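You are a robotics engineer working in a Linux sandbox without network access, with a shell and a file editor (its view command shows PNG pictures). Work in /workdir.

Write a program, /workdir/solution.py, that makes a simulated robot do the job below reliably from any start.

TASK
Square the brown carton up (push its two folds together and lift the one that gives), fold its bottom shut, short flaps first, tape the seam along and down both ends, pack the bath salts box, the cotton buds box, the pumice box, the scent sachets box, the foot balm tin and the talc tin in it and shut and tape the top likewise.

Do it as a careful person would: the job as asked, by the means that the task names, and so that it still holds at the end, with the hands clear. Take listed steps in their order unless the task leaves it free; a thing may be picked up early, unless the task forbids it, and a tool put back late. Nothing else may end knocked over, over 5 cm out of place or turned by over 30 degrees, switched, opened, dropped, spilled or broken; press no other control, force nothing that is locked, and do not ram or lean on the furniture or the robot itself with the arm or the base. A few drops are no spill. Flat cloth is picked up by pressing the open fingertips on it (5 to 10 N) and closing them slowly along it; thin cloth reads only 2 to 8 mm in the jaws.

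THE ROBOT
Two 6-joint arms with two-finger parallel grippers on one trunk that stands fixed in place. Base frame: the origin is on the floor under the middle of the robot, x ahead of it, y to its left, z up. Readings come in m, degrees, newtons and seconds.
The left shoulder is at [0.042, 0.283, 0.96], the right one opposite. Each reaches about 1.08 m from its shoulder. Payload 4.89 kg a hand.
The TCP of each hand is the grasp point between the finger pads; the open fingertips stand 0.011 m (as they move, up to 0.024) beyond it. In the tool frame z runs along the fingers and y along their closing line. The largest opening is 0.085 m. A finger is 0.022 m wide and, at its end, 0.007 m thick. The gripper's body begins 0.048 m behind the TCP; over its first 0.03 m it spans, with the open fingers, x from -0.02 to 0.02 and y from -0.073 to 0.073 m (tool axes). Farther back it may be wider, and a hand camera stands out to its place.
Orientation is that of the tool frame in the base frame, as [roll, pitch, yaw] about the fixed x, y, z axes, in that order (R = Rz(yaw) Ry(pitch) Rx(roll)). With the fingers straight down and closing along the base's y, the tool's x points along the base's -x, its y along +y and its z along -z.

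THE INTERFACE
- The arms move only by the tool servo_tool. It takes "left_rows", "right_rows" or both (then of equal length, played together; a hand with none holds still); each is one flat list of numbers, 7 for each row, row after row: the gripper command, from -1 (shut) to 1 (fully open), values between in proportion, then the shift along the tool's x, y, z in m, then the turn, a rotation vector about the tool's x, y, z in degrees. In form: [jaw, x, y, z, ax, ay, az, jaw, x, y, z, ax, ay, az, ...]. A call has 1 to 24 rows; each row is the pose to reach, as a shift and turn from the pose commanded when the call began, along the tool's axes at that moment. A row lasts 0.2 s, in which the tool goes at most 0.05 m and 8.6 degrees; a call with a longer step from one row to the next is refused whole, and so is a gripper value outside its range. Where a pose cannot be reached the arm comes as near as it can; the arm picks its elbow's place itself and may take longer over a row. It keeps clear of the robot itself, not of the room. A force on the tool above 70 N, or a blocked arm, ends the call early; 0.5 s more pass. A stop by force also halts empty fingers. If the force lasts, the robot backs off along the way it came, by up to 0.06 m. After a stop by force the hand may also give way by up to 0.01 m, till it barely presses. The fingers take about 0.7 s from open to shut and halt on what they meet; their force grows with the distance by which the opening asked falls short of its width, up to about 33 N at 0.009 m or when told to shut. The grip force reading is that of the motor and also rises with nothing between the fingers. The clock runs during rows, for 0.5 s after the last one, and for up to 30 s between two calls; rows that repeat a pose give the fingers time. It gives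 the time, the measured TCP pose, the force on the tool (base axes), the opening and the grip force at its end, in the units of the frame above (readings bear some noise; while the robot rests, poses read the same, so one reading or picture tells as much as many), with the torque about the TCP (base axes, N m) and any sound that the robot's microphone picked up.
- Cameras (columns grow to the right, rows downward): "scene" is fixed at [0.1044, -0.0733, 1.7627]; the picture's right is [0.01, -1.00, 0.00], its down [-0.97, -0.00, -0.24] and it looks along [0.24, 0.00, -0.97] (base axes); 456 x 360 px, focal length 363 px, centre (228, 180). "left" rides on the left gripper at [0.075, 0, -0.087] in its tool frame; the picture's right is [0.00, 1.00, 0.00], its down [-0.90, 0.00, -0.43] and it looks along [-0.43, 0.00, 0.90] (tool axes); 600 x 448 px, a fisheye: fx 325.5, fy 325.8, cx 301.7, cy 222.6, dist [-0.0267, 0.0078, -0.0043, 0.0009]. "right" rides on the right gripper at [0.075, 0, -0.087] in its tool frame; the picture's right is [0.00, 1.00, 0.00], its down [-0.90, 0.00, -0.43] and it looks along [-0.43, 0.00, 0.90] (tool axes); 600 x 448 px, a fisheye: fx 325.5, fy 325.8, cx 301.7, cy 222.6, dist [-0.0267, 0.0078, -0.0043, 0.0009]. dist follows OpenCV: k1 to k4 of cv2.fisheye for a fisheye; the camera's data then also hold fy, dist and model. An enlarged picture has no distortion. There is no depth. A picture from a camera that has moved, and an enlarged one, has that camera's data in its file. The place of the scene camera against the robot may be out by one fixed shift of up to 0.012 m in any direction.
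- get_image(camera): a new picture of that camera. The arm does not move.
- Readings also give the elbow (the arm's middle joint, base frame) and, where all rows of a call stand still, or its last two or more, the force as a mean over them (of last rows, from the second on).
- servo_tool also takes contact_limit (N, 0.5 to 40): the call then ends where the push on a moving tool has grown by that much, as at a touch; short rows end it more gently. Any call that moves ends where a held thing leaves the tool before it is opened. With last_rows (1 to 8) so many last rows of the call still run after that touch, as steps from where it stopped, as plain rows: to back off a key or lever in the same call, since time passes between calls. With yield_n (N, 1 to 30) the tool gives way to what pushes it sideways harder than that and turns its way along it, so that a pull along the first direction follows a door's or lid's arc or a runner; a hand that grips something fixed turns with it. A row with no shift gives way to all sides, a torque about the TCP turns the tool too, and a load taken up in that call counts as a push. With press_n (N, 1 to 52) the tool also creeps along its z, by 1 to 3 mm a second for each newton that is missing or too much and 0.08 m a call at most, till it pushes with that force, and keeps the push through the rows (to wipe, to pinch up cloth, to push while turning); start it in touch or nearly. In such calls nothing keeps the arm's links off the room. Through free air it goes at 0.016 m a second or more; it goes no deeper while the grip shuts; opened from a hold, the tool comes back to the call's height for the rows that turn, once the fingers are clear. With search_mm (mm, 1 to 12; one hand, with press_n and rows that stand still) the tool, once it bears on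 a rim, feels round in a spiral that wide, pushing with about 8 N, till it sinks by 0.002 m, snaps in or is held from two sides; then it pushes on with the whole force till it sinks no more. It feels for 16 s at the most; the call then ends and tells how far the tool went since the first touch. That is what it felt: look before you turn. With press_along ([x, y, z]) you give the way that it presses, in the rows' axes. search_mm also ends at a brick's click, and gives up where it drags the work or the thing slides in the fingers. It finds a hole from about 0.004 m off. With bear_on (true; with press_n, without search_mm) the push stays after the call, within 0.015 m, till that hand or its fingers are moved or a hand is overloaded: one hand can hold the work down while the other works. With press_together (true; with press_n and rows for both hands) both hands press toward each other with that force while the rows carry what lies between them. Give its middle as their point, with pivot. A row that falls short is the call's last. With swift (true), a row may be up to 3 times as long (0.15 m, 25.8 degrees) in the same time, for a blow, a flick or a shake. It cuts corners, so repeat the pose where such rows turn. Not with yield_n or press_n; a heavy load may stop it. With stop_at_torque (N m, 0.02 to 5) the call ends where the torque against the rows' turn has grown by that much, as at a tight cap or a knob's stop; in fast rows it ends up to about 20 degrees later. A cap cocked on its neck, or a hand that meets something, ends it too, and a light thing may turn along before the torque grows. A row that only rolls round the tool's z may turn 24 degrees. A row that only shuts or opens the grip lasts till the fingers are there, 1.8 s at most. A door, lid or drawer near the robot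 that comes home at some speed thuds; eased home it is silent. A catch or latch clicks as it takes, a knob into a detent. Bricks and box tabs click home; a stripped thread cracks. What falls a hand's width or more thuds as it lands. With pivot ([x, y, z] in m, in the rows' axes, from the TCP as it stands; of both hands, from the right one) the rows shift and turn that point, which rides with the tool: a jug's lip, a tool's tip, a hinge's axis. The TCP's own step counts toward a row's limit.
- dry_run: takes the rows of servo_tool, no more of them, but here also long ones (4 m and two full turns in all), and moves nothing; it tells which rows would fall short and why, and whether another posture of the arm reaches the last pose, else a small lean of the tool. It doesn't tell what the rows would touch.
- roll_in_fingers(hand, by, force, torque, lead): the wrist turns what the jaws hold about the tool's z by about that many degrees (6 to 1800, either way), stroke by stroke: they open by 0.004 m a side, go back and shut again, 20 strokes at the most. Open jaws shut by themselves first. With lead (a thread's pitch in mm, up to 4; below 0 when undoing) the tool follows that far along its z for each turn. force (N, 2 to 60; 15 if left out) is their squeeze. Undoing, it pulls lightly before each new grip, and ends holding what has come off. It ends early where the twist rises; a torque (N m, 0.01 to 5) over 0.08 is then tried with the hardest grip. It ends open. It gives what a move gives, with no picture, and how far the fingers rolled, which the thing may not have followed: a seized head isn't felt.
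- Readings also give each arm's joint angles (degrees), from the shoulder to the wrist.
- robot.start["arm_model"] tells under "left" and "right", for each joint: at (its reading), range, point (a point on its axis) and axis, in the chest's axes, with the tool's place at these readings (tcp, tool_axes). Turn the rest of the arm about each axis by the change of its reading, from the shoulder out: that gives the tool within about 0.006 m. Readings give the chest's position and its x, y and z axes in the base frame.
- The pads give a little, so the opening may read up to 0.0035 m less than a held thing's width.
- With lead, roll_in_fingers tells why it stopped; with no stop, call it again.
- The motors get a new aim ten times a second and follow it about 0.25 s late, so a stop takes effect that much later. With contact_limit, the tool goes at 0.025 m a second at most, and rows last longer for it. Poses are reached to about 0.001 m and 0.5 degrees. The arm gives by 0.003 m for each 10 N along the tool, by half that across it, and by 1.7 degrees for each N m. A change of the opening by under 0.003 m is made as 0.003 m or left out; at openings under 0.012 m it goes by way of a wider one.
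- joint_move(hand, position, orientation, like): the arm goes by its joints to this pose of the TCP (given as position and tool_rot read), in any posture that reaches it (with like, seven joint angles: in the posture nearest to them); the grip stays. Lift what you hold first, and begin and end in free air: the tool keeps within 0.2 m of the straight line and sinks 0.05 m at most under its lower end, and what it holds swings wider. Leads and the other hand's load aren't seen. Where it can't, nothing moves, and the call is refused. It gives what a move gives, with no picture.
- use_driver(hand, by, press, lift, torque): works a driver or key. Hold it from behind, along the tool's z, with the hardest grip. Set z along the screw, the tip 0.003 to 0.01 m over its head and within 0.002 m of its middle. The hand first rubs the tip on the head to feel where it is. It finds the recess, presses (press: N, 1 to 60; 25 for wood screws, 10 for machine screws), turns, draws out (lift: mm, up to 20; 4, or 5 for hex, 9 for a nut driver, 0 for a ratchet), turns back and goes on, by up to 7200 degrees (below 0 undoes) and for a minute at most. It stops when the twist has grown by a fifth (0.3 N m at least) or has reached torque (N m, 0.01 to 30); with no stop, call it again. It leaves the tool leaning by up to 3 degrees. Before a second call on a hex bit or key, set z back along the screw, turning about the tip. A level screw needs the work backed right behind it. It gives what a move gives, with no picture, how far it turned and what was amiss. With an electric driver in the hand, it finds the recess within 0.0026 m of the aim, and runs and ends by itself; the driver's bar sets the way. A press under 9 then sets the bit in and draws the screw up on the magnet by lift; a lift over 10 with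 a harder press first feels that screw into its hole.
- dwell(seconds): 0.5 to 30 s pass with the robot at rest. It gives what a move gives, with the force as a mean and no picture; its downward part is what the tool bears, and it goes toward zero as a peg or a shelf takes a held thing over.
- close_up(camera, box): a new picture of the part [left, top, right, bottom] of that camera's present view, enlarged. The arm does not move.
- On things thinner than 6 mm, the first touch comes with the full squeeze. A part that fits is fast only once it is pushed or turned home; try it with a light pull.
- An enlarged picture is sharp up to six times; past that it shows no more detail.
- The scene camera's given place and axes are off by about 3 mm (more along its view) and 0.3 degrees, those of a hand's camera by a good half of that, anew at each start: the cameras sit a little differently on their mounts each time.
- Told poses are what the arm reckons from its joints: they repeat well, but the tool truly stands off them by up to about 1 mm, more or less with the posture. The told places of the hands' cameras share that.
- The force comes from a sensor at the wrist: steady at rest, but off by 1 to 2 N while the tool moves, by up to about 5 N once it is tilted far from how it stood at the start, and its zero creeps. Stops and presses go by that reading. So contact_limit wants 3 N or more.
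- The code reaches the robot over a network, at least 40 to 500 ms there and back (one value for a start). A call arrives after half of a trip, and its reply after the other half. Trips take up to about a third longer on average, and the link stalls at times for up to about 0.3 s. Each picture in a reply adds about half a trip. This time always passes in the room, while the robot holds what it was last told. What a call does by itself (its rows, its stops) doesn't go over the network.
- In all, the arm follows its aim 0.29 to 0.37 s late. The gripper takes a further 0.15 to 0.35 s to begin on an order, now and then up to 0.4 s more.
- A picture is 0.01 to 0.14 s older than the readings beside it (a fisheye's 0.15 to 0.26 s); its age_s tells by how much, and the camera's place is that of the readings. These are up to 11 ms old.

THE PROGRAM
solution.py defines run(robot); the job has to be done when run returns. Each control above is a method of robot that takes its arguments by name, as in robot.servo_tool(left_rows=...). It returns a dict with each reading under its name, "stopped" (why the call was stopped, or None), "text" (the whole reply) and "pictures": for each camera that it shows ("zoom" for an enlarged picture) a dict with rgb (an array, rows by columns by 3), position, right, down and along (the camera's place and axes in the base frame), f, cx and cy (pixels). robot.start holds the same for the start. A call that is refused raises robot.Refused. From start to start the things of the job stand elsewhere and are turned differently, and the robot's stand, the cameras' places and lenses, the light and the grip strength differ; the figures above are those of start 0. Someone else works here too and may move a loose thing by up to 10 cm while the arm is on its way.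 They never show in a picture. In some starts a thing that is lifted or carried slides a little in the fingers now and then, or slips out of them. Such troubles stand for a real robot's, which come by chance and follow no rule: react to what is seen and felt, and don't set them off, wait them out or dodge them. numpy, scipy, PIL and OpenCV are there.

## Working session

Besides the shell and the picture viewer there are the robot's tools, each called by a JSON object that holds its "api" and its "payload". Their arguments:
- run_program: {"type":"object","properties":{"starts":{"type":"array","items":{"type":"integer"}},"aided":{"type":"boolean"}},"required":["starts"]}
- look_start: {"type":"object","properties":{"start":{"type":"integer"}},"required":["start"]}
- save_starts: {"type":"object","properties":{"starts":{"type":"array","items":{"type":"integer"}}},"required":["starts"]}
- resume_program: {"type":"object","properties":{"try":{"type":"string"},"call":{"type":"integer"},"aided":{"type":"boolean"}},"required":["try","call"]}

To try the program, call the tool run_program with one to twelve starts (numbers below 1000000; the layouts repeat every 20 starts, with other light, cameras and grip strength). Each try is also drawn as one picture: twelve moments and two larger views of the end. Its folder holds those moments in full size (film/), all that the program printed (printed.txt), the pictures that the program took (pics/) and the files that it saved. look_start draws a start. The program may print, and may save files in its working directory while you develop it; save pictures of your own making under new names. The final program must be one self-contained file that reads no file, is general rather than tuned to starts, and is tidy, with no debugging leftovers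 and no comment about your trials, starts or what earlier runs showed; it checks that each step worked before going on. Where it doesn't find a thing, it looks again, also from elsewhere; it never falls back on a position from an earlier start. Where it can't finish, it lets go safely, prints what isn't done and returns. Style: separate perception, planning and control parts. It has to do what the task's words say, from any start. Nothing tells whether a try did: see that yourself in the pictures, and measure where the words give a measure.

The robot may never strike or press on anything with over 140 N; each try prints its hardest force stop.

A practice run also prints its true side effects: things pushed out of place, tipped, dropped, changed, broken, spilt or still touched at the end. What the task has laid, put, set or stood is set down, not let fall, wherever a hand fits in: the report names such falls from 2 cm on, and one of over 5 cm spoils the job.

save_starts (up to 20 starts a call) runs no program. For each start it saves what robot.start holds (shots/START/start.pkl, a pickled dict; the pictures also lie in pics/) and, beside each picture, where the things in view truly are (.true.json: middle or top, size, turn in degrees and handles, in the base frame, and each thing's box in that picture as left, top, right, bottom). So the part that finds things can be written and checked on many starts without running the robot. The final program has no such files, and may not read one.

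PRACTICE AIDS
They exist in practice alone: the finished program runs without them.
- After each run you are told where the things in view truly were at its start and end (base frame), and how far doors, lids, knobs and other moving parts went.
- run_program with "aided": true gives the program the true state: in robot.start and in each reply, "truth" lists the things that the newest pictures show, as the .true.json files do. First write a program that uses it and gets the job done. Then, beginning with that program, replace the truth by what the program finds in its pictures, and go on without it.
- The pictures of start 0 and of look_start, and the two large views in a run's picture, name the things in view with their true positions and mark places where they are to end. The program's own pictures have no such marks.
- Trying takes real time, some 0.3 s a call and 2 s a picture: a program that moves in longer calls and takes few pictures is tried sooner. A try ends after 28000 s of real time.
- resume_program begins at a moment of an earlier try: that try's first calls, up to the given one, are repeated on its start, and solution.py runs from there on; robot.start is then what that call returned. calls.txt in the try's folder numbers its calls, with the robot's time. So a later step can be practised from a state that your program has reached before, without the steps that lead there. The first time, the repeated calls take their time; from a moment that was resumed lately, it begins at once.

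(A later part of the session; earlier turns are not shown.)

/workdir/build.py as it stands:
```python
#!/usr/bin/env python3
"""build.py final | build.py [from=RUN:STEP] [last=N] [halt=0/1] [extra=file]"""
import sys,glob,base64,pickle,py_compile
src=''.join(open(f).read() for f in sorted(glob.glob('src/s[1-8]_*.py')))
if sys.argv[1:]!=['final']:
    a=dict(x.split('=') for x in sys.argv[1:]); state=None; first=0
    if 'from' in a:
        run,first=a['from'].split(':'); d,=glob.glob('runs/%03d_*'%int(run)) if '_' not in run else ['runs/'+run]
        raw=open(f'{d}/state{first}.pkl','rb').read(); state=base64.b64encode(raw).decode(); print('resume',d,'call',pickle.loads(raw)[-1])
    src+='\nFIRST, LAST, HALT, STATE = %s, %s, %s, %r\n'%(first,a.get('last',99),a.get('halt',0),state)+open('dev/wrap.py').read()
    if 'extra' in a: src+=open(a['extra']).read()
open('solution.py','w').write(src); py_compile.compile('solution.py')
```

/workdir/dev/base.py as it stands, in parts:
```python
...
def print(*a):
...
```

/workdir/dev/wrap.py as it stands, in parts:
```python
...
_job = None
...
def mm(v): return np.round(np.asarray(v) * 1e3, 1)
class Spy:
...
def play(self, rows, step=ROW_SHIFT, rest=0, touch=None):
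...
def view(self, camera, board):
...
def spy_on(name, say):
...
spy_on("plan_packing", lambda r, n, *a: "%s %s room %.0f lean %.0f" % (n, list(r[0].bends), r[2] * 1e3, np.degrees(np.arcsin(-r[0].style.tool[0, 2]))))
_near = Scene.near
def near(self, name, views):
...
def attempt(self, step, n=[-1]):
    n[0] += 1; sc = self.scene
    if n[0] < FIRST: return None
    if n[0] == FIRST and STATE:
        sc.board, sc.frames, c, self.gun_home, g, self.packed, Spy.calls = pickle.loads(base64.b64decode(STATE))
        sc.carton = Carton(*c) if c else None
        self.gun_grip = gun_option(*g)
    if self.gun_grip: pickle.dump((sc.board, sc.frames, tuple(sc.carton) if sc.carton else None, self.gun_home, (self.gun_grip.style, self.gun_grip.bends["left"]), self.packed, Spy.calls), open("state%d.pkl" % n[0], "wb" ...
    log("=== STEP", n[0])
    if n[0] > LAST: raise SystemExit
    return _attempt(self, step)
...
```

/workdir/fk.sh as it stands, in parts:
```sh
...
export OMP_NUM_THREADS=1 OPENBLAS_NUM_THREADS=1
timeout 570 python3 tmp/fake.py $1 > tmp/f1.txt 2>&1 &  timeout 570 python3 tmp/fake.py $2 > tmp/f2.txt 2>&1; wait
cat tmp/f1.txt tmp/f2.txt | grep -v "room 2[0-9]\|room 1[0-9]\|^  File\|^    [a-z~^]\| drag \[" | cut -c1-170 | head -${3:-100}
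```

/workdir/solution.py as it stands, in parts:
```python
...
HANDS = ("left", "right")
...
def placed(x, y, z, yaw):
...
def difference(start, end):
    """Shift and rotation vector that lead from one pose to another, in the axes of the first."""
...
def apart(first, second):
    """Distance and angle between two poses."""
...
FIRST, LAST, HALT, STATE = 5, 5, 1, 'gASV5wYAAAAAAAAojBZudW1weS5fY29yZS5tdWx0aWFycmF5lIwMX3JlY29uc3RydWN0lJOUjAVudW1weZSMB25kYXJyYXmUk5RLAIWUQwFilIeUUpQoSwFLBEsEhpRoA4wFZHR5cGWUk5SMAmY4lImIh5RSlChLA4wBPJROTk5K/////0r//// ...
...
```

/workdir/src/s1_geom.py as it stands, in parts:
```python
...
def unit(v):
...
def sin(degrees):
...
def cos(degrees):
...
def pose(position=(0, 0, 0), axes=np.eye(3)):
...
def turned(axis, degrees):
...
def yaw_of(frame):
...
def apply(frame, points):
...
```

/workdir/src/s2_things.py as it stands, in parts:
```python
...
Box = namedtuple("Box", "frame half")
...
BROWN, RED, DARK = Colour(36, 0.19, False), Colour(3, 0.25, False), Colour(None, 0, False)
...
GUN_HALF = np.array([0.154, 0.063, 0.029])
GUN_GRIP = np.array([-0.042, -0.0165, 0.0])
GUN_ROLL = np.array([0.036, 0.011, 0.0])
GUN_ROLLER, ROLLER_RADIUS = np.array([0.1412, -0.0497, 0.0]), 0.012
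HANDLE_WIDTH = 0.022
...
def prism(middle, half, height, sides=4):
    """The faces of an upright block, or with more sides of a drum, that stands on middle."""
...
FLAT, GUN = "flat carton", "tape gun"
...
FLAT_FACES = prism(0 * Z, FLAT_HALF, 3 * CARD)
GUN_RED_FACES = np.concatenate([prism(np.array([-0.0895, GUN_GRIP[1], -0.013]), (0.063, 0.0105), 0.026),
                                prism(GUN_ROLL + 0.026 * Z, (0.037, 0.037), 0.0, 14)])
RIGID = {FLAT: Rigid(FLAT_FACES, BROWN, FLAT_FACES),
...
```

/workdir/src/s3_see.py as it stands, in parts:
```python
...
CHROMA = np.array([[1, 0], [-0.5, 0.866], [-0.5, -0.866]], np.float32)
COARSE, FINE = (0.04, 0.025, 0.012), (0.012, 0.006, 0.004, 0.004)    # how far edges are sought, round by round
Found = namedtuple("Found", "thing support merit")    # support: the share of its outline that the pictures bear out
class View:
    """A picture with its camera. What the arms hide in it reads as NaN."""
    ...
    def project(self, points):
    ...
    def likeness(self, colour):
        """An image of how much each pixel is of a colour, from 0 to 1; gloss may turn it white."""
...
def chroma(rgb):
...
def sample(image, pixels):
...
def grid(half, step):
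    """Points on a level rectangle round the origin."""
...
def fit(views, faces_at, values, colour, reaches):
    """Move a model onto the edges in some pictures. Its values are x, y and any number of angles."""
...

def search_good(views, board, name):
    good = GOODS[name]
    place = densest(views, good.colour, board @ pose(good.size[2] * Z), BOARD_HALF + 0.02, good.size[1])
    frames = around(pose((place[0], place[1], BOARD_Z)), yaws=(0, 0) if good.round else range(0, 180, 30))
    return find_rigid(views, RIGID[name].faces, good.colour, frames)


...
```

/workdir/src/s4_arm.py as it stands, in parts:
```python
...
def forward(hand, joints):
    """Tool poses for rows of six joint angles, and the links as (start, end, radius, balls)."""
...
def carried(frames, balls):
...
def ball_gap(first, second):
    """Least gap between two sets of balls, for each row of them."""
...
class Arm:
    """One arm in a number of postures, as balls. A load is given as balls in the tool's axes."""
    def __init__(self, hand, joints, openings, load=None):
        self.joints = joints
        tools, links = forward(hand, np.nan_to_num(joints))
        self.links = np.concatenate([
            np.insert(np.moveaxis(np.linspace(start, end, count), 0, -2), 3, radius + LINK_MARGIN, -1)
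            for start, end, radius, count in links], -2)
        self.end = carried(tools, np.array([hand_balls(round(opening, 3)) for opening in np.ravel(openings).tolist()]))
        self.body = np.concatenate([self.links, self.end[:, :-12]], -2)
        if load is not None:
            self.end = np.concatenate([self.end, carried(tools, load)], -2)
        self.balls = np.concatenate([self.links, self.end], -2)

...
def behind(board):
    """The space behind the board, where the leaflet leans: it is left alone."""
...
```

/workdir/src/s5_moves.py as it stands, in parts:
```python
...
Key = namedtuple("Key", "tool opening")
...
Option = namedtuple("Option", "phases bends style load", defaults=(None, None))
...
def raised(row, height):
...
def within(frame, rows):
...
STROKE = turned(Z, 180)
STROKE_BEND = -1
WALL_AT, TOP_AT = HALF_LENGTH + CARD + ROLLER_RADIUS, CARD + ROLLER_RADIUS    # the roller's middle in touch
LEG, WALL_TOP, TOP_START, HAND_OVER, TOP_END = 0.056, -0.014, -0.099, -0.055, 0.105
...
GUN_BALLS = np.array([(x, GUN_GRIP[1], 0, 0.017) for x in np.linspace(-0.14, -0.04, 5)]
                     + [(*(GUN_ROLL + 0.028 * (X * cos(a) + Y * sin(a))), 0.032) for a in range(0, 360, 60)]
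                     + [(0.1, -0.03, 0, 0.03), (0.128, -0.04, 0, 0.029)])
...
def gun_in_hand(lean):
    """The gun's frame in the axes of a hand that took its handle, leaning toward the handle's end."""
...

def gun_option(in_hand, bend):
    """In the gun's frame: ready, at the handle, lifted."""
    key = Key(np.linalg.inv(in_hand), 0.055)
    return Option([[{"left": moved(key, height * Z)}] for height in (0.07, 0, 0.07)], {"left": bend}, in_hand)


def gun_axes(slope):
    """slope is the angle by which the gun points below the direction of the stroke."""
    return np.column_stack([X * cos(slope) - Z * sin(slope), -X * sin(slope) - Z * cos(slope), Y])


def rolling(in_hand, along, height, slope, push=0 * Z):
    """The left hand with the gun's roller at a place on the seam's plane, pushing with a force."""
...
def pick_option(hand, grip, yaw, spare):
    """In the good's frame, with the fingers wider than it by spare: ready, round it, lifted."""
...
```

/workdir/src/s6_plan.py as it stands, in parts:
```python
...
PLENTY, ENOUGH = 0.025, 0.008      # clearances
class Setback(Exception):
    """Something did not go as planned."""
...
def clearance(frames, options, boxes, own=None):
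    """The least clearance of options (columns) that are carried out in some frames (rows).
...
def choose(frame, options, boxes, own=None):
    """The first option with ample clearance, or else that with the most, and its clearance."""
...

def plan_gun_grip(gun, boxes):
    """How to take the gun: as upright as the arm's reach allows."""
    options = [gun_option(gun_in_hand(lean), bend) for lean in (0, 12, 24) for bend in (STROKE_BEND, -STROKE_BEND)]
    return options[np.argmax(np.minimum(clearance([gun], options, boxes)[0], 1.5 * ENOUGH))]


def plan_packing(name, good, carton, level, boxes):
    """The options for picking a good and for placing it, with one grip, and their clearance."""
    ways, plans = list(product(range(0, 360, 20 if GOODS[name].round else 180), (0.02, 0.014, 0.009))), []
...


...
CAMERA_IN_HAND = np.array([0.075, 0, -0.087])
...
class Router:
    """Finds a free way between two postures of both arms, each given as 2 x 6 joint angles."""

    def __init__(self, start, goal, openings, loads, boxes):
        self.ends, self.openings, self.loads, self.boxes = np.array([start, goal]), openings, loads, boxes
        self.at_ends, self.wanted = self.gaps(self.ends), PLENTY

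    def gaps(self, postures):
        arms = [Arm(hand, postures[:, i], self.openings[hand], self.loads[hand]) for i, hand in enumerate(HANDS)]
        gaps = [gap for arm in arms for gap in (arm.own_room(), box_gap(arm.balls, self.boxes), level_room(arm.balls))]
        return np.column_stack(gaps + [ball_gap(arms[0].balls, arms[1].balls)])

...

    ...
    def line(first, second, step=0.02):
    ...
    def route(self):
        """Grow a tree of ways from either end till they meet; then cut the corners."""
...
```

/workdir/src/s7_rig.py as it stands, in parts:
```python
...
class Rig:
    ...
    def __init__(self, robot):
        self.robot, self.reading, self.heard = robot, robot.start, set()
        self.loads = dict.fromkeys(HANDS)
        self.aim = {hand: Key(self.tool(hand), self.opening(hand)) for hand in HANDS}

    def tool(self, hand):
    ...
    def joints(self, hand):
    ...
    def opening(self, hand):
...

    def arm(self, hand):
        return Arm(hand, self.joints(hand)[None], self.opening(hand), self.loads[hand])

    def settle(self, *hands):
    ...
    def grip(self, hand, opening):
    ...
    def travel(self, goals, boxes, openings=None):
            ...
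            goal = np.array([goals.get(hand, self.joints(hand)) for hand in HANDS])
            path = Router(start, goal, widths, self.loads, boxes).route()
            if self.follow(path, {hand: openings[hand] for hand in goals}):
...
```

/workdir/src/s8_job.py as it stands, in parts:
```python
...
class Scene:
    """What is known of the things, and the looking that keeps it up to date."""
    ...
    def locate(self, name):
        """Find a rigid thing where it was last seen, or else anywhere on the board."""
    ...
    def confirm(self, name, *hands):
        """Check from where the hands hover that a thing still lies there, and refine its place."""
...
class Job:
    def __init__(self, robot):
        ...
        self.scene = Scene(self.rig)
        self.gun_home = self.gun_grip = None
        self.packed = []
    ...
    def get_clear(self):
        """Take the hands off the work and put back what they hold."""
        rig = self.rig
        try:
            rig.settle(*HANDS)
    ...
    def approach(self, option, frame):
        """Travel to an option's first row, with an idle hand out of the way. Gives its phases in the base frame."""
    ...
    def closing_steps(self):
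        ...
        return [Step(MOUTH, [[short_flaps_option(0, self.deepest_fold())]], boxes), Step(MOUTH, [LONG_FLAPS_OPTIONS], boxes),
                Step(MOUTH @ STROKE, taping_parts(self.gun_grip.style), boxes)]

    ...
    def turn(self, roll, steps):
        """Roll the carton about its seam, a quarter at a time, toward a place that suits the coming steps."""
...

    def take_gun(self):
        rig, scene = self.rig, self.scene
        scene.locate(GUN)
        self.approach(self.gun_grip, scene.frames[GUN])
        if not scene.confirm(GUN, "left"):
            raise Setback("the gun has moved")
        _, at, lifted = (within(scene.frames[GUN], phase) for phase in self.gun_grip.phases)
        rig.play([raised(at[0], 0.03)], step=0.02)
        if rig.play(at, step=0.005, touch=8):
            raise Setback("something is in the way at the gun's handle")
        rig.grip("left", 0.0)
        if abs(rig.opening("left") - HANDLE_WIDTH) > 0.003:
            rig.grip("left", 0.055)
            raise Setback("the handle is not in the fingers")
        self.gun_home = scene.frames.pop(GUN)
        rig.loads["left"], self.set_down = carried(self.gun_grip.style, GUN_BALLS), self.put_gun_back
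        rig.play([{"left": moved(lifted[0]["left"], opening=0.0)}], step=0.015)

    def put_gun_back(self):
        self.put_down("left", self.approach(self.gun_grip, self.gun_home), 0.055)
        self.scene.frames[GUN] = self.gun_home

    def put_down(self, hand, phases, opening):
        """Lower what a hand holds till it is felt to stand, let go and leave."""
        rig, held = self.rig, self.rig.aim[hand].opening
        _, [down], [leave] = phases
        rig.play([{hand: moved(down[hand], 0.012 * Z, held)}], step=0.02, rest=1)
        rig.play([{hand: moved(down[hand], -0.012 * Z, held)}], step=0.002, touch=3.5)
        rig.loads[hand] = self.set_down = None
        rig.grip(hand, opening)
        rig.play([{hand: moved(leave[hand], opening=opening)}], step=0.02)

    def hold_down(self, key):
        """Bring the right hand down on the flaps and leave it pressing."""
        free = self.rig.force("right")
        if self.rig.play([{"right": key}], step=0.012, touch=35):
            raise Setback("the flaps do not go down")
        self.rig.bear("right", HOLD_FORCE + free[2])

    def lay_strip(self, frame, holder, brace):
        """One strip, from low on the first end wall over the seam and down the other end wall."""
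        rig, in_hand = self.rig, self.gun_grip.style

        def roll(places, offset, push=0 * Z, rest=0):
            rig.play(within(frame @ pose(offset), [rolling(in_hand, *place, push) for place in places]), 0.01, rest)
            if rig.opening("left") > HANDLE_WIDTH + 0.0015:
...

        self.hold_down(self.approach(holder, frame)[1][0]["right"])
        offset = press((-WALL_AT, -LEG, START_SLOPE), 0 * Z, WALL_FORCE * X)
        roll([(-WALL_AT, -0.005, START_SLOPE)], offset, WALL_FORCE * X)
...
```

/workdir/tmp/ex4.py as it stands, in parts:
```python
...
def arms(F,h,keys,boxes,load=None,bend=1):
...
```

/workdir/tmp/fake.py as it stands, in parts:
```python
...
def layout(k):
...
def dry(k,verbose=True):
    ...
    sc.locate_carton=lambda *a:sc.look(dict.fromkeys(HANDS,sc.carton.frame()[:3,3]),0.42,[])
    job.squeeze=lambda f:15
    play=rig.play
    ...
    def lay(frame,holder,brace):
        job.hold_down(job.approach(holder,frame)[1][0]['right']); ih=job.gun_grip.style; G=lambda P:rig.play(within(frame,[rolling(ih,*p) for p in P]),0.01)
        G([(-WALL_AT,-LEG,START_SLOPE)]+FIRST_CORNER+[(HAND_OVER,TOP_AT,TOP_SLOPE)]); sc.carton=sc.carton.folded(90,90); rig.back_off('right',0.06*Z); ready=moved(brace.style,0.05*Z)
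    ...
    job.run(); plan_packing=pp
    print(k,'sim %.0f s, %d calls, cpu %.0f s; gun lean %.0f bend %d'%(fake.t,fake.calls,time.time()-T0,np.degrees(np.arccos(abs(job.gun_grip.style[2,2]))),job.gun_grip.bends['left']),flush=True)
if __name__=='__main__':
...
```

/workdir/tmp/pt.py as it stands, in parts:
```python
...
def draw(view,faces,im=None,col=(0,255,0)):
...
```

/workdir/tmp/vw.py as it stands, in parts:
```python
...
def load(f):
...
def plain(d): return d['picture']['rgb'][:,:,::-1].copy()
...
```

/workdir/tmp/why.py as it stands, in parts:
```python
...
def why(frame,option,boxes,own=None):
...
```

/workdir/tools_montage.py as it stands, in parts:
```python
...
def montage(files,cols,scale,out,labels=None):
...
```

```bash
cd /workdir && cat tmp/P.py | head; cat > tmp/g1.py <<'E'
exec(open('tmp/why.py').read())
GUN_TIP=60
RIM=np.array([GUN_ROLL+0.0535*(X*cos(a)+Y*sin(a))-0.025*Z for a in range(0,360,15)])
def gopt(in_hand,bend,yaw,back,tip=60):
    def key(share,op,up=0):
        frame=pose(GUN_GRIP-back*share*X)@turned(Z,yaw*share)@turned(X,-tip*share)@pose(-GUN_GRIP)
        h=max(0,-GUN_HALF[2]-apply(frame,RIM)[:,2].min())
        return {'left':Key(pose((h+up)*Z)@frame@np.linalg.inv(in_hand),op)}
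    return Option([[key(0,0.055,0.07)],[key(0,0.055)],[key(s,0) for s in np.linspace(0,1,10)],[key(1,0,0.07)]],{'left':bend},in_hand,carried(in_hand,GUN_BALLS))
for k in range(20):
    B,fr=layout(k); g=fr[GUN]; gb=np.linalg.inv(B)@g
    print(k,np.round(g[:2,3],2),round(yaw_of(g)),'board',np.round(gb[:2,3],3),round(yaw_of(gb)))
    boxes=behind(B)+[Box(B@pose((0,0.0,0.12)),np.array([0.12,0.13,0.12]))]
    for lean in (0,12,24):
        ways=list(product((1,-1),(0,25,50,-25),(0,0.06,0.12)))
        r=clearance([g],[gopt(gun_in_hand(lean),*w) for w in ways],boxes)[0]
        good=[(w,round(x*1e3)) for w,x in zip(ways,r) if x>0.008]
        print('   lean',lean,len(good),good[:6] if good else (ways[np.argmax(r)],why(g,gopt(gun_in_hand(lean),*ways[np.argmax(r)]),boxes)))
        if good: break
E
python3 tmp/g1.py
```

```text
import glob
for f in sorted(glob.glob("/workdir/src/s[1-8]_*.py")): exec(compile(open(f).read(),f,"exec"))
import json,time
np.set_printoptions(precision=3,suppress=True,linewidth=170)
0 [0.41 0.42] -2 board [0.001 0.327] -2
   lean 0 5 [((1, 0, 0), 11), ((1, 0, 0.06), 8), ((1, 25, 0), 11), ((1, -25, 0), 11), ((1, -25, 0.06), 11)]
1 [0.46 0.52] -2 board [0.002 0.327] -2
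   lean 0 11 [((1, 0, 0), 25), ((1, 0, 0.06), 25), ((1, 0, 0.12), 14), ((1, 25, 0), 25), ((1, 25, 0.06), 25), ((1, 25, 0.12), 11)]
2 [0.9  0.33] -47 board [0.002 0.327] -2
   lean 0 5 [((1, 25, 0.06), 25), ((1, 25, 0.12), 25), ((1, 50, 0), 25), ((1, 50, 0.06), 25), ((1, 50, 0.12), 25)]
3 [0.46 0.52] -2 board [0.002 0.327] -2
   lean 0 11 [((1, 0, 0), 25), ((1, 0, 0.06), 25), ((1, 0, 0.12), 14), ((1, 25, 0), 25), ((1, 25, 0.06), 25), ((1, 25, 0.12), 11)]
4 [0.56 0.52] -2 board [0.004 0.336] -2
   lean 0 14 [((1, 0, 0), 25), ((1, 0, 0.06), 25), ((1, 0, 0.12), 25), ((1, 25, 0), 25), ((1, 25, 0.06), 25), ((1, 25, 0.12), 25)]
5 [0.46 0.52] -2 board [-0.01  0.32] -2
   lean 0 10 [((1, 0, 0), 25), ((1, 0, 0.06), 25), ((1, 0, 0.12), 14), ((1, 25, 0), 25), ((1, 25, 0.06), 25), ((1, 50, 0), 14)]
6 [0.9  0.33] -47 board [0.002 0.327] -2
   lean 0 5 [((1, 25, 0.06), 25), ((1, 25, 0.12), 25), ((1, 50, 0), 25), ((1, 50, 0.06), 25), ((1, 50, 0.12), 25)]
7 [1.05 0.33] -47 board [0.002 0.327] -2
   lean 0 0 ((1, 0, 0), 'l:reach@0 -180')
   lean 12 0 ((1, 50, 0.12), 'l:j3=11@2 -1')
   lean 24 4 [((1, 25, 0.12), 25), ((1, 50, 0), 25), ((1, 50, 0.06), 25), ((1, 50, 0.12), 25)]
8 [0.46 0.52] -2 board [0.002 0.327] -2
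   lean 0 11 [((1, 0, 0), 25), ((1, 0, 0.06), 25), ((1, 0, 0.12), 14), ((1, 25, 0), 25), ((1, 25, 0.06), 25), ((1, 25, 0.12), 11)]
9 [0.46 0.57] -2 board [0.013 0.325] -2
   lean 0 11 [((1, 0, 0), 20), ((1, 0, 0.06), 20), ((1, 0, 0.12), 14), ((1, 25, 0), 20), ((1, 25, 0.06), 20), ((1, 25, 0.12), 18)]
10 [0.9  0.33] -47 board [0.002 0.327] -2
   lean 0 5 [((1, 25, 0.06), 25), ((1, 25, 0.12), 25), ((1, 50, 0), 25), ((1, 50, 0.06), 25), ((1, 50, 0.12), 25)]
11 [0.5  0.51] -2 board [0.008 0.344] -3
   lean 0 12 [((1, 0, 0), 24), ((1, 0, 0.06), 24), ((1, 0, 0.12), 24), ((1, 25, 0), 24), ((1, 25, 0.06), 24), ((1, 25, 0.12), 24)]
12 [0.41 0.52] -2 board [0.014 0.328] -2
   lean 0 7 [((1, 0, 0), 15), ((1, 0, 0.06), 15), ((1, 25, 0), 15), ((1, 25, 0.06), 12), ((1, 50, 0), 10), ((1, -25, 0), 15)]
13 [0.39 0.46] -2 board [0.    0.332] -3
   lean 0 0 ((1, 0, 0), 'l:j3=157@1 6')
   lean 12 0 ((-1, 25, 0.12), 'l:hand-arm@5 -72, l:wrist-arm@5 -31, l:trunk@3 -3')
   lean 24 0 ((-1, 25, 0), 'l:hand-arm@5 -44, l:wrist-arm@5 -9, l:trunk@4 -1')
14 [0.9  0.33] -47 board [0.001 0.327] -2
   lean 0 5 [((1, 25, 0.06), 25), ((1, 25, 0.12), 25), ((1, 50, 0), 25), ((1, 50, 0.06), 25), ((1, 50, 0.12), 25)]
15 [0.46 0.37] -2 board [0.002 0.327] -2
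   lean 0 7 [((1, 0, 0), 25), ((1, 0, 0.06), 25), ((1, 25, 0), 16), ((1, -25, 0), 25), ((1, -25, 0.06), 25), ((1, -25, 0.12), 20)]
16 [0.56 0.52] -2 board [0.002 0.327] -2
   lean 0 14 [((1, 0, 0), 25), ((1, 0, 0.06), 25), ((1, 0, 0.12), 25), ((1, 25, 0), 25), ((1, 25, 0.06), 25), ((1, 25, 0.12), 25)]
17 [0.44 0.41] -2 board [0.003 0.327] -2
   lean 0 6 [((1, 0, 0), 23), ((1, 0, 0.06), 22), ((1, 25, 0), 22), ((1, -25, 0), 23), ((1, -25, 0.06), 23), ((1, -25, 0.12), 13)]
18 [0.45 0.37] -2 board [0.003 0.327] -2
   lean 0 6 [((1, 0, 0), 25), ((1, 0, 0.06), 19), ((1, 25, 0), 13), ((1, -25, 0), 25), ((1, -25, 0.06), 23), ((1, -25, 0.12), 14)]
19 [0.41 0.42] -2 board [0.002 0.327] -2
   lean 0 5 [((1, 0, 0), 11), ((1, 0, 0.06), 9), ((1, 25, 0), 11), ((1, -25, 0), 11), ((1, -25, 0.06), 11)]
```

```bash
cd /workdir && python3 - <<'E'
def sub(p,a,b,n=1):
    s=open(p).read(); assert s.count(a)>=1,(p,a); open(p,'w').write(s.replace(a,b) if n==0 else s.replace(a,b,n))
sub('src/s2_things.py','GUN_ROLLER, ROLLER','GUN_RIM = np.array([0.036, 0.0645, -0.025])     # the roll\'s lower edge, on the side away from the roller\nGUN_ROLLER, ROLLER')
sub('src/s2_things.py','''GUN_RED_FACES = np.concatenate([prism(np.array([-0.0895, GUN_GRIP[1], -0.013]), (0.063, 0.0105), 0.026),
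                                prism(GUN_ROLL + 0.026 * Z, (0.037, 0.037), 0.0, 14)])''','''HANDLE_FACES = prism(np.array([-0.0895, GUN_GRIP[1], -0.013]), (0.063, 0.0105), 0.026)
GUN_RED_FACES = np.concatenate([HANDLE_FACES, prism(GUN_ROLL + 0.026 * Z, (0.037, 0.037), 0.0, 14)])''')
sub('src/s3_see.py','def search_good(','''def find_handle(view, tool, in_hand):
    """The gun's frame in the axes of the hand that holds it: between the pads it may slide and turn."""
    def frame_at(values):
        return pose((values[0], 0, values[1])) @ turned(Y, values[2]) @ in_hand

    found = max((fit([view], lambda values: apply(tool @ frame_at(values), HANDLE_FACES), (0, 0, angle), RED, NEAR)
                 for angle in (0, 15, 30, -15)), key=lambda found: found.merit)
    return found._replace(thing=frame_at(found.thing))


def search_good(''')
sub('src/s3_see.py','COARSE, FINE = (0.04, 0.025, 0.012), (0.012, 0.006, 0.004, 0.004)    # how far edges are sought, round by round','''# How far edges are sought, round by round.
COARSE, FINE, NEAR = (0.04, 0.025, 0.012), (0.012, 0.006, 0.004, 0.004), (0.008, 0.005, 0.003, 0.002, 0.002)''')
sub('src/s4_arm.py','''        self.joints = joints
        tools, links = forward(hand, np.nan_to_num(joints))
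''','''        tools, links = forward(hand, np.nan_to_num(joints))
        self.joints, self.tools = joints, tools
''')
s=open('src/s5_moves.py').read()
a=s.index('def gun_option('); b=s.index('def gun_axes(')
s=s[:a]+'''def gun_options(in_hand):
    """In the gun's frame: ready, at the handle, tipped, lifted.

    The pads cannot hold the gun level by its handle, so it is tipped on its rim before it leaves the board.
    """
    def row(opening, height=0.0, share=0.0, yaw=0, back=0.0):
        frame = placed(*(GUN_GRIP - share * back * X), share * yaw) @ turned(X, -share * GUN_TIP) @ pose(-GUN_GRIP)
        height += max(0.0, -GUN_HALF[2] - apply(frame, [GUN_RIM])[0, 2])
        return {"left": Key(pose(height * Z) @ frame @ np.linalg.inv(in_hand), opening)}

    return [Option([[row(0.055, 0.07)], [row(0.055)], [row(0.0, 0.0, share, *way) for share in np.linspace(0, 1, 16)],
                    [row(0.0, 0.07, 1, *way)]], {"left": 1}, None, carried(in_hand, GUN_BALLS))
            for way in ((0, 0), (25, 0), (25, 0.06), (50, 0), (50, 0.06), (25, 0.11))]


'''+s[b:]
s=s.replace('STROKE_BEND = -1\n','STROKE_BEND, GUN_TIP = -1, 60\n')
open('src/s5_moves.py','w').write(s)
s=open('src/s6_plan.py').read()
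a=s.index('def plan_gun_grip('); b=s.index('def plan_packing(')
s=s[:a]+'''def plan_gun_grip(gun, boxes):
    """The gun's frame in a hand that takes it as upright as the arm's reach allows."""
    grips = [gun_in_hand(lean) for lean in (0, 12, 24)]
    return grips[np.argmax([min(choose(gun, gun_options(grip), boxes)[1], ENOUGH) for grip in grips])]


'''+s[b:]
s=s.replace('''    """Finds a free way between two postures of both arms, each given as 2 x 6 joint angles."""

    def __init__(self, start, goal, openings, loads, boxes):
        self.ends, self.openings, self.loads, self.boxes = np.array([start, goal]), openings, loads, boxes
''','''    """Finds a free way between two postures of both arms, each given as 2 x 6 joint angles.

    With on_edge, the left hand stays near level, as the gun in it must.
    """

    def __init__(self, start, goal, openings, loads, on_edge, boxes):
        self.ends, self.boxes = np.array([start, goal]), boxes
        self.openings, self.loads, self.on_edge = openings, loads, on_edge
''')
s=s.replace('''        return np.column_stack(gaps + [ball_gap(''','''        if self.on_edge:
            gaps[0] = np.minimum(gaps[0], PLENTY + 0.3 * (cos(GUN_TIP - 8) - np.abs(arms[0].tools[:, 2, 2])))
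        return np.column_stack(gaps + [ball_gap(''')
open('src/s6_plan.py','w').write(s)
sub('src/s7_rig.py','self.loads = dict.fromkeys(HANDS)','self.loads, self.on_edge = dict.fromkeys(HANDS), False')
sub('src/s7_rig.py','self.loads, boxes).route()','self.loads, self.on_edge, boxes).route()')
sub('src/s7_rig.py','''    def arm(self, hand):
        return Arm(hand, self.joints(hand)[None], self.opening(hand), self.loads[hand])
''','''    def arm(self, hand):
        return Arm(hand, self.joints(hand)[None], self.opening(hand))
''')
s=open('src/s8_job.py').read()
s=s.replace('self.gun_grip.style','self.gun_grip')
a=s.index('    def take_gun('); b=s.index('    def put_down(')
s=s[:a]+'''    def take_gun(self):
        rig, scene = self.rig, self.scene
        scene.locate(GUN)
        option = self.pick_option(scene.frames[GUN], gun_options(self.gun_grip), without=[GUN])
        self.approach(option, scene.frames[GUN])
        if not scene.confirm(GUN, "left"):
            raise Setback("the gun has moved")
        _, at, tip, lifted = (within(scene.frames[GUN], phase) for phase in option.phases)
        rig.play([raised(at[0], 0.03)], step=0.02)
        if rig.play(at, step=0.005, touch=8):
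            raise Setback("something is in the way at the gun's handle")
        rig.grip("left", 0.0)
        if abs(rig.opening("left") - HANDLE_WIDTH) > 0.003:
            rig.grip("left", 0.055)
            raise Setback("the handle is not in the fingers")
        self.gun_home, self.gun_held, self.gun_seen = scene.frames.pop(GUN), self.gun_grip, self.gun_grip
        self.gun_seen = self.see_handle()
        rig.loads["left"], rig.on_edge, self.set_down = option.load, True, self.put_gun_back
        rig.play(tip)
        rig.play(lifted, step=0.015)

    def see_handle(self):
        found = find_handle(self.rig.view("left", None), self.rig.tool("left"), self.gun_seen)
        if found.support < 0.4:
            raise Setback("the handle is not seen in the fingers")
        return found.thing

    def check_gun(self):
        """Allow for what the gun has slid in the fingers since it was taken, if that is little."""
        self.gun_held = self.see_handle() @ np.linalg.inv(self.gun_seen) @ self.gun_grip
        shift, angle = apart(pose(-GUN_GRIP) @ np.linalg.inv(self.gun_held), pose(-GUN_GRIP) @ np.linalg.inv(self.gun_grip))
        if shift > 0.007 or angle > 6:
            raise Setback("the gun has slid in the fingers")

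    def put_gun_back(self):
        rig = self.rig
        option, _ = choose(self.gun_home, gun_options(self.gun_held), self.scene.boxes())
        ready, at, tip, lifted = option.phases
        tip = [raised(row, 0.003) for row in tip[::-1]]
        self.approach(option._replace(phases=[lifted]), self.gun_home)
        rig.play(within(self.gun_home, tip[:1]), step=0.015)
        rig.play(within(self.gun_home, tip))
        rig.play(within(self.gun_home, [raised(tip[-1], -0.012)]), step=0.002, touch=3.5)
        rig.loads["left"], rig.on_edge, self.set_down = None, False, None
        self.scene.frames[GUN] = self.gun_home
        rig.grip("left", 0.055)
        rig.play(within(self.gun_home, ready), step=0.02)

'''+s[b:]
s=s.replace('''        rig, in_hand = self.rig, self.gun_grip
''','''        rig = self.rig
''').replace('rolling(in_hand, *place, push)','rolling(self.gun_held, *place, push)')
s=s.replace('''        self.hold_down(self.approach(holder, frame)[1][0]["right"])
''','''        phases = self.approach(holder, frame)
        self.check_gun()
        self.hold_down(phases[1][0]["right"])
''')
s=s.replace('self.gun_home = self.gun_grip = None','self.gun_home = self.gun_grip = self.gun_seen = self.gun_held = None')
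open('src/s8_job.py','w').write(s)

# dev tools
s=open('dev/wrap.py').read()
s=s.replace('''    if n[0] < FIRST: return None
    if n[0] == FIRST and STATE:
        sc.board, sc.frames, c, self.gun_home, g, self.packed, Spy.calls = pickle.loads(base64.b64decode(STATE))
''','''    _, FIRST, STATE = min(STATES, key=lambda s: abs(s[0] - self.rig.robot.start["time_s"]))
    if n[0] < FIRST: return None
    if n[0] == FIRST and STATE:
        sc.board, sc.frames, c, self.gun_home, g, self.packed, Spy.calls = pickle.loads(base64.b64decode(STATE))
''').replace("self.gun_grip = gun_option(*g)","self.gun_grip = g[0]").replace("if self.gun_grip: pickle","if self.gun_grip is not None: pickle").replace('(self.gun_grip.style, self.gun_grip.bends["left"])','(self.gun_grip, 1)')
s=s.replace('_near = Scene.near','''spy_on("find_handle", lambda r, v, t, ih: "sup %.2f merit %.3f %s" % (r.support, r.merit, [mm(x) / k for x, k in zip(difference(np.linalg.inv(_job.gun_grip) @ pose(), np.linalg.inv(r.thing)), (1, 1e3))]))
_near = Scene.near''')
open('dev/wrap.py','w').write(s)
open('build.py','w').write('''#!/usr/bin/env python3
"""build.py final | build.py [from=RUN:STEP,RUN:STEP] [last=N] [halt=0/1] [extra=file]"""
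import sys,glob,base64,pickle,py_compile
src=''.join(open(f).read() for f in sorted(glob.glob('src/s[1-8]_*.py')))
if sys.argv[1:]!=['final']:
    a=dict(x.split('=') for x in sys.argv[1:]); states=[(0,0,None)]
    for f in a['from'].split(',') if 'from' in a else []:
        run,first=f.split(':'); d,=glob.glob('runs/%03d_*'%int(run)) if '_' not in run else ['runs/'+run]
        raw=open(f'{d}/state{first}.pkl','rb').read(); call=pickle.loads(raw)[-1]
        t=[float(l.split()[1]) for l in open(d+'/calls.txt') if l.split()[0]==str(call)][0]
        states.append((t,int(first),base64.b64encode(raw).decode())); print('resume',d,'call',call)
    src+='\\nLAST, HALT, STATES = %s, %s, %r\\n'%(a.get('last',99),a.get('halt',0),states)+open('dev/wrap.py').read()
    if 'extra' in a: src+=open(a['extra']).read()
open('solution.py','w').write(src); py_compile.compile('solution.py')
''')
s=open('tmp/fake.py').read()
s=s.replace("job.gun_grip.style","job.gun_grip").replace("gun lean %.0f bend %d'","gun lean %.0f'").replace(",job.gun_grip.bends['left'])",")").replace("    job.squeeze=lambda f:15","    job.squeeze=lambda f:15; job.see_handle=lambda:job.gun_grip")
open('tmp/fake.py','w').write(s)
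E
head -3 runs/036_start2/calls.txt; ./fk.sh "2 7" "16 13"
```

```text
1 1.5 s servo_tool
2 4.1 s servo_tool
3 4.2 s get_image
start 2
2 sim 667 s, 220 calls, cpu 25 s; gun lean 0
start 7
     78    5 carry roll -180 to -30 -120 -60 [[60, 28, 1, 1], [90, 38, 1, -1]] room 4
    198   11 <genexpr> room -6 [40] {'left': -1, 'right': 1}
    198   11 SETBACK Setback: the arms have no room ['tape', '<genexpr>', 'fpo', 'pick_option']
    202   11 <genexpr> room -6 [40] {'left': -1, 'right': 1}
    202   11 SETBACK Setback: the arms have no room ['tape', '<genexpr>', 'fpo', 'pick_option']
    207   12 <genexpr> room -6 [40] {'left': -1, 'right': 1}
    207   12 SETBACK Setback: the arms have no room ['tape', '<genexpr>', 'fpo', 'pick_option']
Stopped: the arms have no room. Not done: tape the bottom; turn the carton upright; pack the bath salts box; pack the cotton buds box; pack the pumice box; pack the scent
7 sim 216 s, 67 calls, cpu 12 s; gun lean 24
start 16
16 sim 704 s, 234 calls, cpu 33 s; gun lean 0
start 13
     79   14 carry roll -180 to -30 80 -90 [[15, 48, -1, 1], [30, 48, -1, 1]] room 9
    205   19 take_gun room 6 [0] {'left': 1}
    295   27 carry roll -90 to 0 -40 -110 [[-15, 48, -1, 1], [-45, 28, 1, 1]] room 4
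    316   49 SETBACK Setback: there is no room to turn the carton, or it does not stay turned ['<lambda>', 'turn']
    321   78 SETBACK Setback: there is no room to turn the carton, or it does not stay turned ['<lambda>', 'turn']
    325  107 SETBACK Setback: there is no room to turn the carton, or it does not stay turned ['<lambda>', 'turn']
Stopped: there is no room to turn the carton, or it does not stay turned. Not done: turn the carton upright; pack the bath salts box; pack the cotton buds box; pack the p
13 sim 336 s, 111 calls, cpu 107 s; gun lean 0
```

```bash
cd /workdir && ./build.py from=035_start2:5,035_start16:5 last=5 halt=1
```

```text
resume runs/035_start2 call 86
resume runs/035_start16 call 90
```

{"api": "resume_program", "payload": {"try": "035_start2", "call": 86, "aided": true}}

```text
start 2: the program ran to its end; ended at 257 s after 17 calls; force stops 0; side effects: tape gun is still touched; picture: runs/037_start2/film.png
truly, at the start (base frame, m): bath salts box middle [0.484, -0.267, 0.766], turned -39.0 degrees; brown carton inside top [0.679, 0.183, 0.826], turned -135.0 degrees; cotton buds box middle [0.564, -0.158, 0.764], turned -135.0 degrees; pumice box middle [0.414, -0.166, 0.762], turned -135.0 degrees; scent sachets box middle [0.49, -0.09, 0.763], turned -135.0 degrees; foot balm tin middle [0.328, -0.047, 0.763], turned 80.0 degrees; talc tin middle [0.381, 0.025, 0.767], turned 13.0 degrees; carton leaflet middle [0.769, -0.246, 0.873], turned -142.0 degrees; brown carton front bottom flap middle [0.648, 0.215, 0.75], turned to 0.0 degrees (shut 90.0, open 0.0); brown carton left bottom flap middle [0.675, 0.237, 0.756], turned to 0.0 degrees (shut 90.0, open 0.0); brown carton back bottom flap middle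 [0.542, 0.109, 0.759], turned to 0.0 degrees (shut 90.0, open 0.0); brown carton right bottom flap middle [0.52, 0.081, 0.752], turned to -0.0 degrees (shut 90.0, open 0.0); brown carton left wall middle [0.736, 0.177, 0.756], turned to 2.0 degrees (shut 90.0, open 0.0); brown carton back wall middle [0.605, 0.046, 0.759], turned to 178.0 degrees (shut 90.0, open 0.0); packing board middle [0.672, 0.099, 0.744], turned -135.0 degrees; brown carton right wall middle [0.58, 0.021, 0.752], turned to 2.0 degrees (shut 90.0, open 0.0)
truly, at the end (base frame, m): brown carton middle [0.534, 0.186, 0.874], turned -135.0 degrees; bath salts box middle [0.484, -0.267, 0.766], turned -39.0 degrees; brown carton inside top [0.588, 0.131, 0.919], turned -135.0 degrees; cotton buds box middle [0.564, -0.158, 0.764], turned -135.0 degrees; pumice box middle [0.414, -0.166, 0.762], turned -135.0 degrees; scent sachets box middle [0.49, -0.09, 0.763], turned -135.0 degrees; foot balm tin middle [0.328, -0.047, 0.763], turned 80.0 degrees; talc tin middle [0.381, 0.025, 0.767], turned 13.0 degrees; red tape gun middle [0.385, -0.07, 0.939], turned 42.0 degrees; brown carton left bottom flap middle [0.638, 0.183, 0.923], turned to 87.5 degrees (shut 90.0, open 0.0); brown carton front bottom flap middle [0.552, 0.167, 0.953], turned to 42.9 degrees (shut 90.0, open 0.0); brown carton back bottom flap middle [0.621, 0.094, 0.952], turned to 44.8 degrees (shut 90.0, open 0.0); brown carton left wall middle [0.666, 0.209, 0.874], turned to 88.7 degrees (shut 90.0, open 0.0); brown carton right bottom flap middle [0.535, 0.078, 0.923], turned to 87.6 degrees (shut 90.0, open 0.0); brown carton back wall middle [0.64, 0.075, 0.874], turned to 91.3 degrees (shut 90.0, open 0.0); brown carton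 right wall middle [0.508, 0.051, 0.874], turned to 88.7 degrees (shut 90.0, open 0.0)
truly, parts that move: brown carton front bottom flap turns from 90 (shut) to 0 (open) degrees: 0 at the start, 0 to 43 on the way, 42.9 at the end; brown carton left bottom flap turns from 90 (shut) to 0 (open) degrees: 0 at the start, 0 to 87.5 on the way, 87.5 at the end; brown carton back bottom flap turns from 90 (shut) to 0 (open) degrees: 0 at the start, 0 to 44.8 on the way, 44.8 at the end; brown carton right bottom flap turns from 90 (shut) to 0 (open) degrees: -0 at the start, -0 to 87.6 on the way, 87.6 at the end; brown carton left wall turns from 90 (shut) to 0 (open) degrees: 2 at the start, 2 to 88.7 on the way, 88.7 at the end; brown carton back wall turns from 90 (shut) to 0 (open) degrees: 178 at the start, 91.3 to 178 on the way, 91.3 at the end; brown carton right wall turns from 90 (shut) to 0 (open) degrees: 2 at the start, 2 to 88.7 on the way, 88.7 at the end; brown carton back top flap turns from 90 (shut) to 0 (open) degrees: 1.4 at the start, 1.4 to 1.4 on the way, 1.4 at the end
```

```bash
cd /workdir && cat $(ls -d runs/* | tail -1)/log.txt | cut -c1-200
```

```text
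86 0 === STEP 5
89 230   route ok crossing ['right'] [-0.2  0.   0.1  0.1 -0.6 -0.3  0.  -0.1  0.2  0.2  0.1  0. ]
92 234 near sup 0.76 tape gun [902.1 327.3] -47.4 err [-1.9 -1.7] -0.4
92 234 search sup 0.76 tape gun [902.1 327.3] -47.4 err [-1.9 -1.7] -0.4 (0.4s)
94 237 near sup 0.82 tape gun [900.5 328.4] -47.3 err [-3.5 -0.6] -0.3
95 238 tape/take_gun l z807 e0.7 F[-0.1 -0.5 -0.9] T[0.7 0.  0. ] o55.1 g0
96 240 tape/take_gun l z777 e1.0 F[ 0.3 -0.5  0.4] T[0.7 0.4 0.1] o55.1 g0
97 243 tape/take_gun/grip l z777 e0.8 F[-0.2 -0.9  0.1] T[ 0.6 -0.9 -0.3] o22.1 g29
98 243 find_handle sup 0.49 merit 0.105 [array([ 1.5,  0. , -8.4]), array([  0. , -12.9,   0. ])] (0.0s)
99 247 tape/take_gun l z831 e0.6 F[ 0.8  1.7 -3.2] T[1.3 2.8 0.3] o22.1 g29
100 249 tape/take_gun l z901 e1.3 F[ 0.2  2.1 -3.4] T[0.8 2.7 1. ] o22.1 g28
102 257   route ok crossing ['left'] [-0.3 -0.4  0.2 -0.   0.4 -0.1 -0.1  0.4 -0.9 -0.4 -0.2  0.3]
103 257 find_handle sup 0.79 merit 0.276 [array([6.8, 0. , 0.6]), array([0. , 0.2, 0. ])] (0.0s)
103 257 SETBACK <run_path>.Setback: the gun has slid in the fingers ['tape', 'lay_strip', 'check_gun']
103 257 halted
```

```bash
cd /workdir && cat > tmp/h1.py <<'E'
exec(open('tmp/vw.py').read().split("if __name__")[0])
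ims=[]
for f in sys.argv[1:]:
    d=load(f); v=View(d['picture'],d['balls'],None)
    cam=pose(v.origin,v.axes); nominal=pose(CAMERA_IN_HAND,np.column_stack([Y,unit(np.array([-.9,0,-.43])),unit(np.array([-.43,0,.9]))])); tool=cam@np.linalg.inv(nominal)
    im=(plain(d)*np.where(np.isnan(v.rgb),0.6,1)+np.isnan(v.rgb)*[40,0,0]).astype(np.uint8)
    draw(v,apply(tool@gun_in_hand(0),HANDLE_FACES),im); ims+=[im,cv2.cvtColor(np.uint8(np.nan_to_num(v.likeness(RED),nan=0.3)*255),cv2.COLOR_GRAY2BGR)]
montage(ims,4,0.7,'tmp/m.png')
E
python3 tmp/h1.py runs/037_start2/v0098.pkl runs/037_start2/v0103.pkl
```

```text
(no output)
```

View /workdir/tmp/m.png

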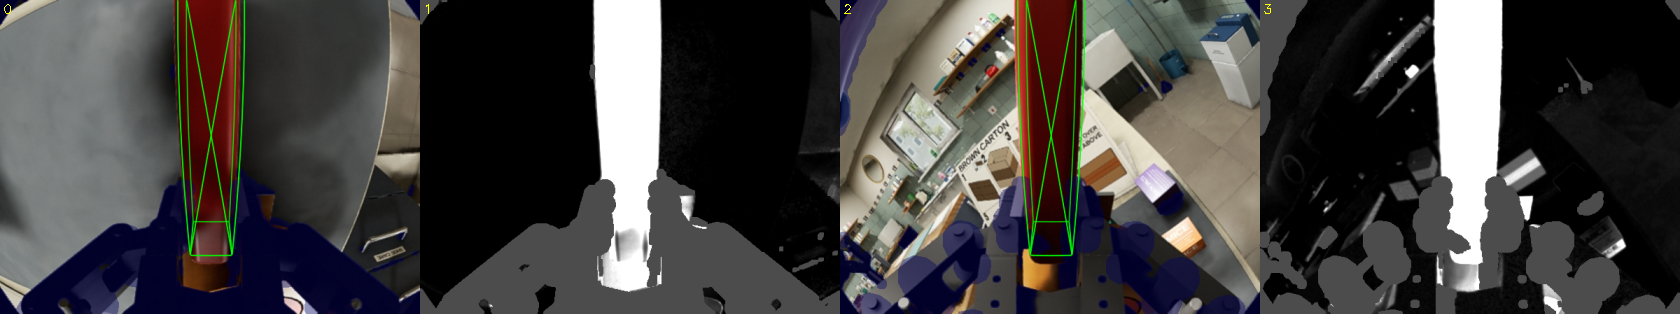

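```bash
cd /workdir && python3 - <<'E'
def sub(p,a,b,n=1):
    s=open(p).read(); assert s.count(a)>=1,(p,a); open(p,'w').write(s.replace(a,b) if n==0 else s.replace(a,b,n))
def cut(p,a,b,new):
    s=open(p).read(); i=s.index(a); j=s.index(b,i); open(p,'w').write(s[:i]+new+s[j:])
cut('src/s3_see.py','def find_handle(','def search_good(','''def handle_width(view, gun):
    """How wide the handle of a held gun looks; that changes as it turns or slides toward the camera."""
    places = grid((0.015, 0.022), 0.0001)[::20] + GUN_GRIP + (-0.05, 0, 0.013)
    red = sample(view.likeness(RED._replace(depth=0.6)), view.project(apply(gun, places))) > 0.5
    return 0.0001 * np.median([np.ptp(np.flatnonzero(line)) if line.any() else 0 for line in red])


''')
sub('src/s3_see.py','''# How far edges are sought, round by round.
COARSE, FINE, NEAR = (0.04, 0.025, 0.012), (0.012, 0.006, 0.004, 0.004), (0.008, 0.005, 0.003, 0.002, 0.002)''','COARSE, FINE = (0.04, 0.025, 0.012), (0.012, 0.006, 0.004, 0.004)    # how far edges are sought, round by round')
sub('src/s2_things.py','''HANDLE_FACES = prism(np.array([-0.0895, GUN_GRIP[1], -0.013]), (0.063, 0.0105), 0.026)
GUN_RED_FACES = np.concatenate([HANDLE_FACES, prism(GUN_ROLL + 0.026 * Z, (0.037, 0.037), 0.0, 14)])''','''GUN_RED_FACES = np.concatenate([prism(np.array([-0.0895, GUN_GRIP[1], -0.013]), (0.063, 0.0105), 0.026),
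                                prism(GUN_ROLL + 0.026 * Z, (0.037, 0.037), 0.0, 14)])''')
p='src/s8_job.py'
cut(p,'        self.gun_home, self.gun_held,','    def put_gun_back(','''        self.gun_home, self.handle_looked = scene.frames.pop(GUN), self.handle_looks()
        rig.loads["left"], rig.on_edge, self.set_down = option.load, True, self.put_gun_back
        rig.play(tip)
        rig.play(lifted, step=0.015)

    def handle_looks(self):
        return handle_width(self.rig.view("left", None), self.rig.tool("left") @ self.gun_grip)

''')
sub(p,'self.gun_held','self.gun_grip',0)
sub(p,'self.gun_seen = self.gun_grip = None','self.handle_looked = None')
sub(p,'        self.check_gun()\n','''        if abs(self.handle_looks() - self.handle_looked) > 0.001:
            raise Setback("the gun has slid in the fingers")
''')
cut('dev/wrap.py','spy_on("find_handle"','_near = Scene.near','spy_on("handle_width", lambda r, *a: str(mm(r)))\n')
sub('tmp/fake.py','job.see_handle=lambda:job.gun_grip','job.handle_looks=lambda:0.02')
E
cat > tmp/h1.py <<'E'
exec(open('tmp/vw.py').read().split("if __name__")[0])
for f in sys.argv[1:]:
    d=load(f); v=View(d['picture'],d['balls'],None)
    cam=pose(v.origin,v.axes); nominal=pose(CAMERA_IN_HAND,np.column_stack([Y,unit(np.array([-.9,0,-.43])),unit(np.array([-.43,0,.9]))])); tool=cam@np.linalg.inv(nominal)
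    print(handle_width(v,tool@gun_in_hand(0)), chroma(v.rgb[60,270:330:10]).ravel())
E
python3 tmp/h1.py runs/037_start2/v0098.pkl runs/037_start2/v0103.pkl runs/036_start2/v0099.pkl; ./build.py from=035_start2:5,035_start16:5 last=5 halt=1
```

```text
0.020300000000000002 [0.768 0.026 0.757 0.021 0.761 0.024 0.763 0.019 0.769 0.024 0.678 0.029]
0.019950000000000002 [0.675 0.037 0.704 0.033 0.705 0.033 0.702 0.034 0.71  0.03  0.725 0.035]
0.0334 [0.753 0.015 0.731 0.016 0.742 0.027 0.731 0.018 0.732 0.02  0.672 0.018]
resume runs/035_start2 call 86
resume runs/035_start16 call 90
```

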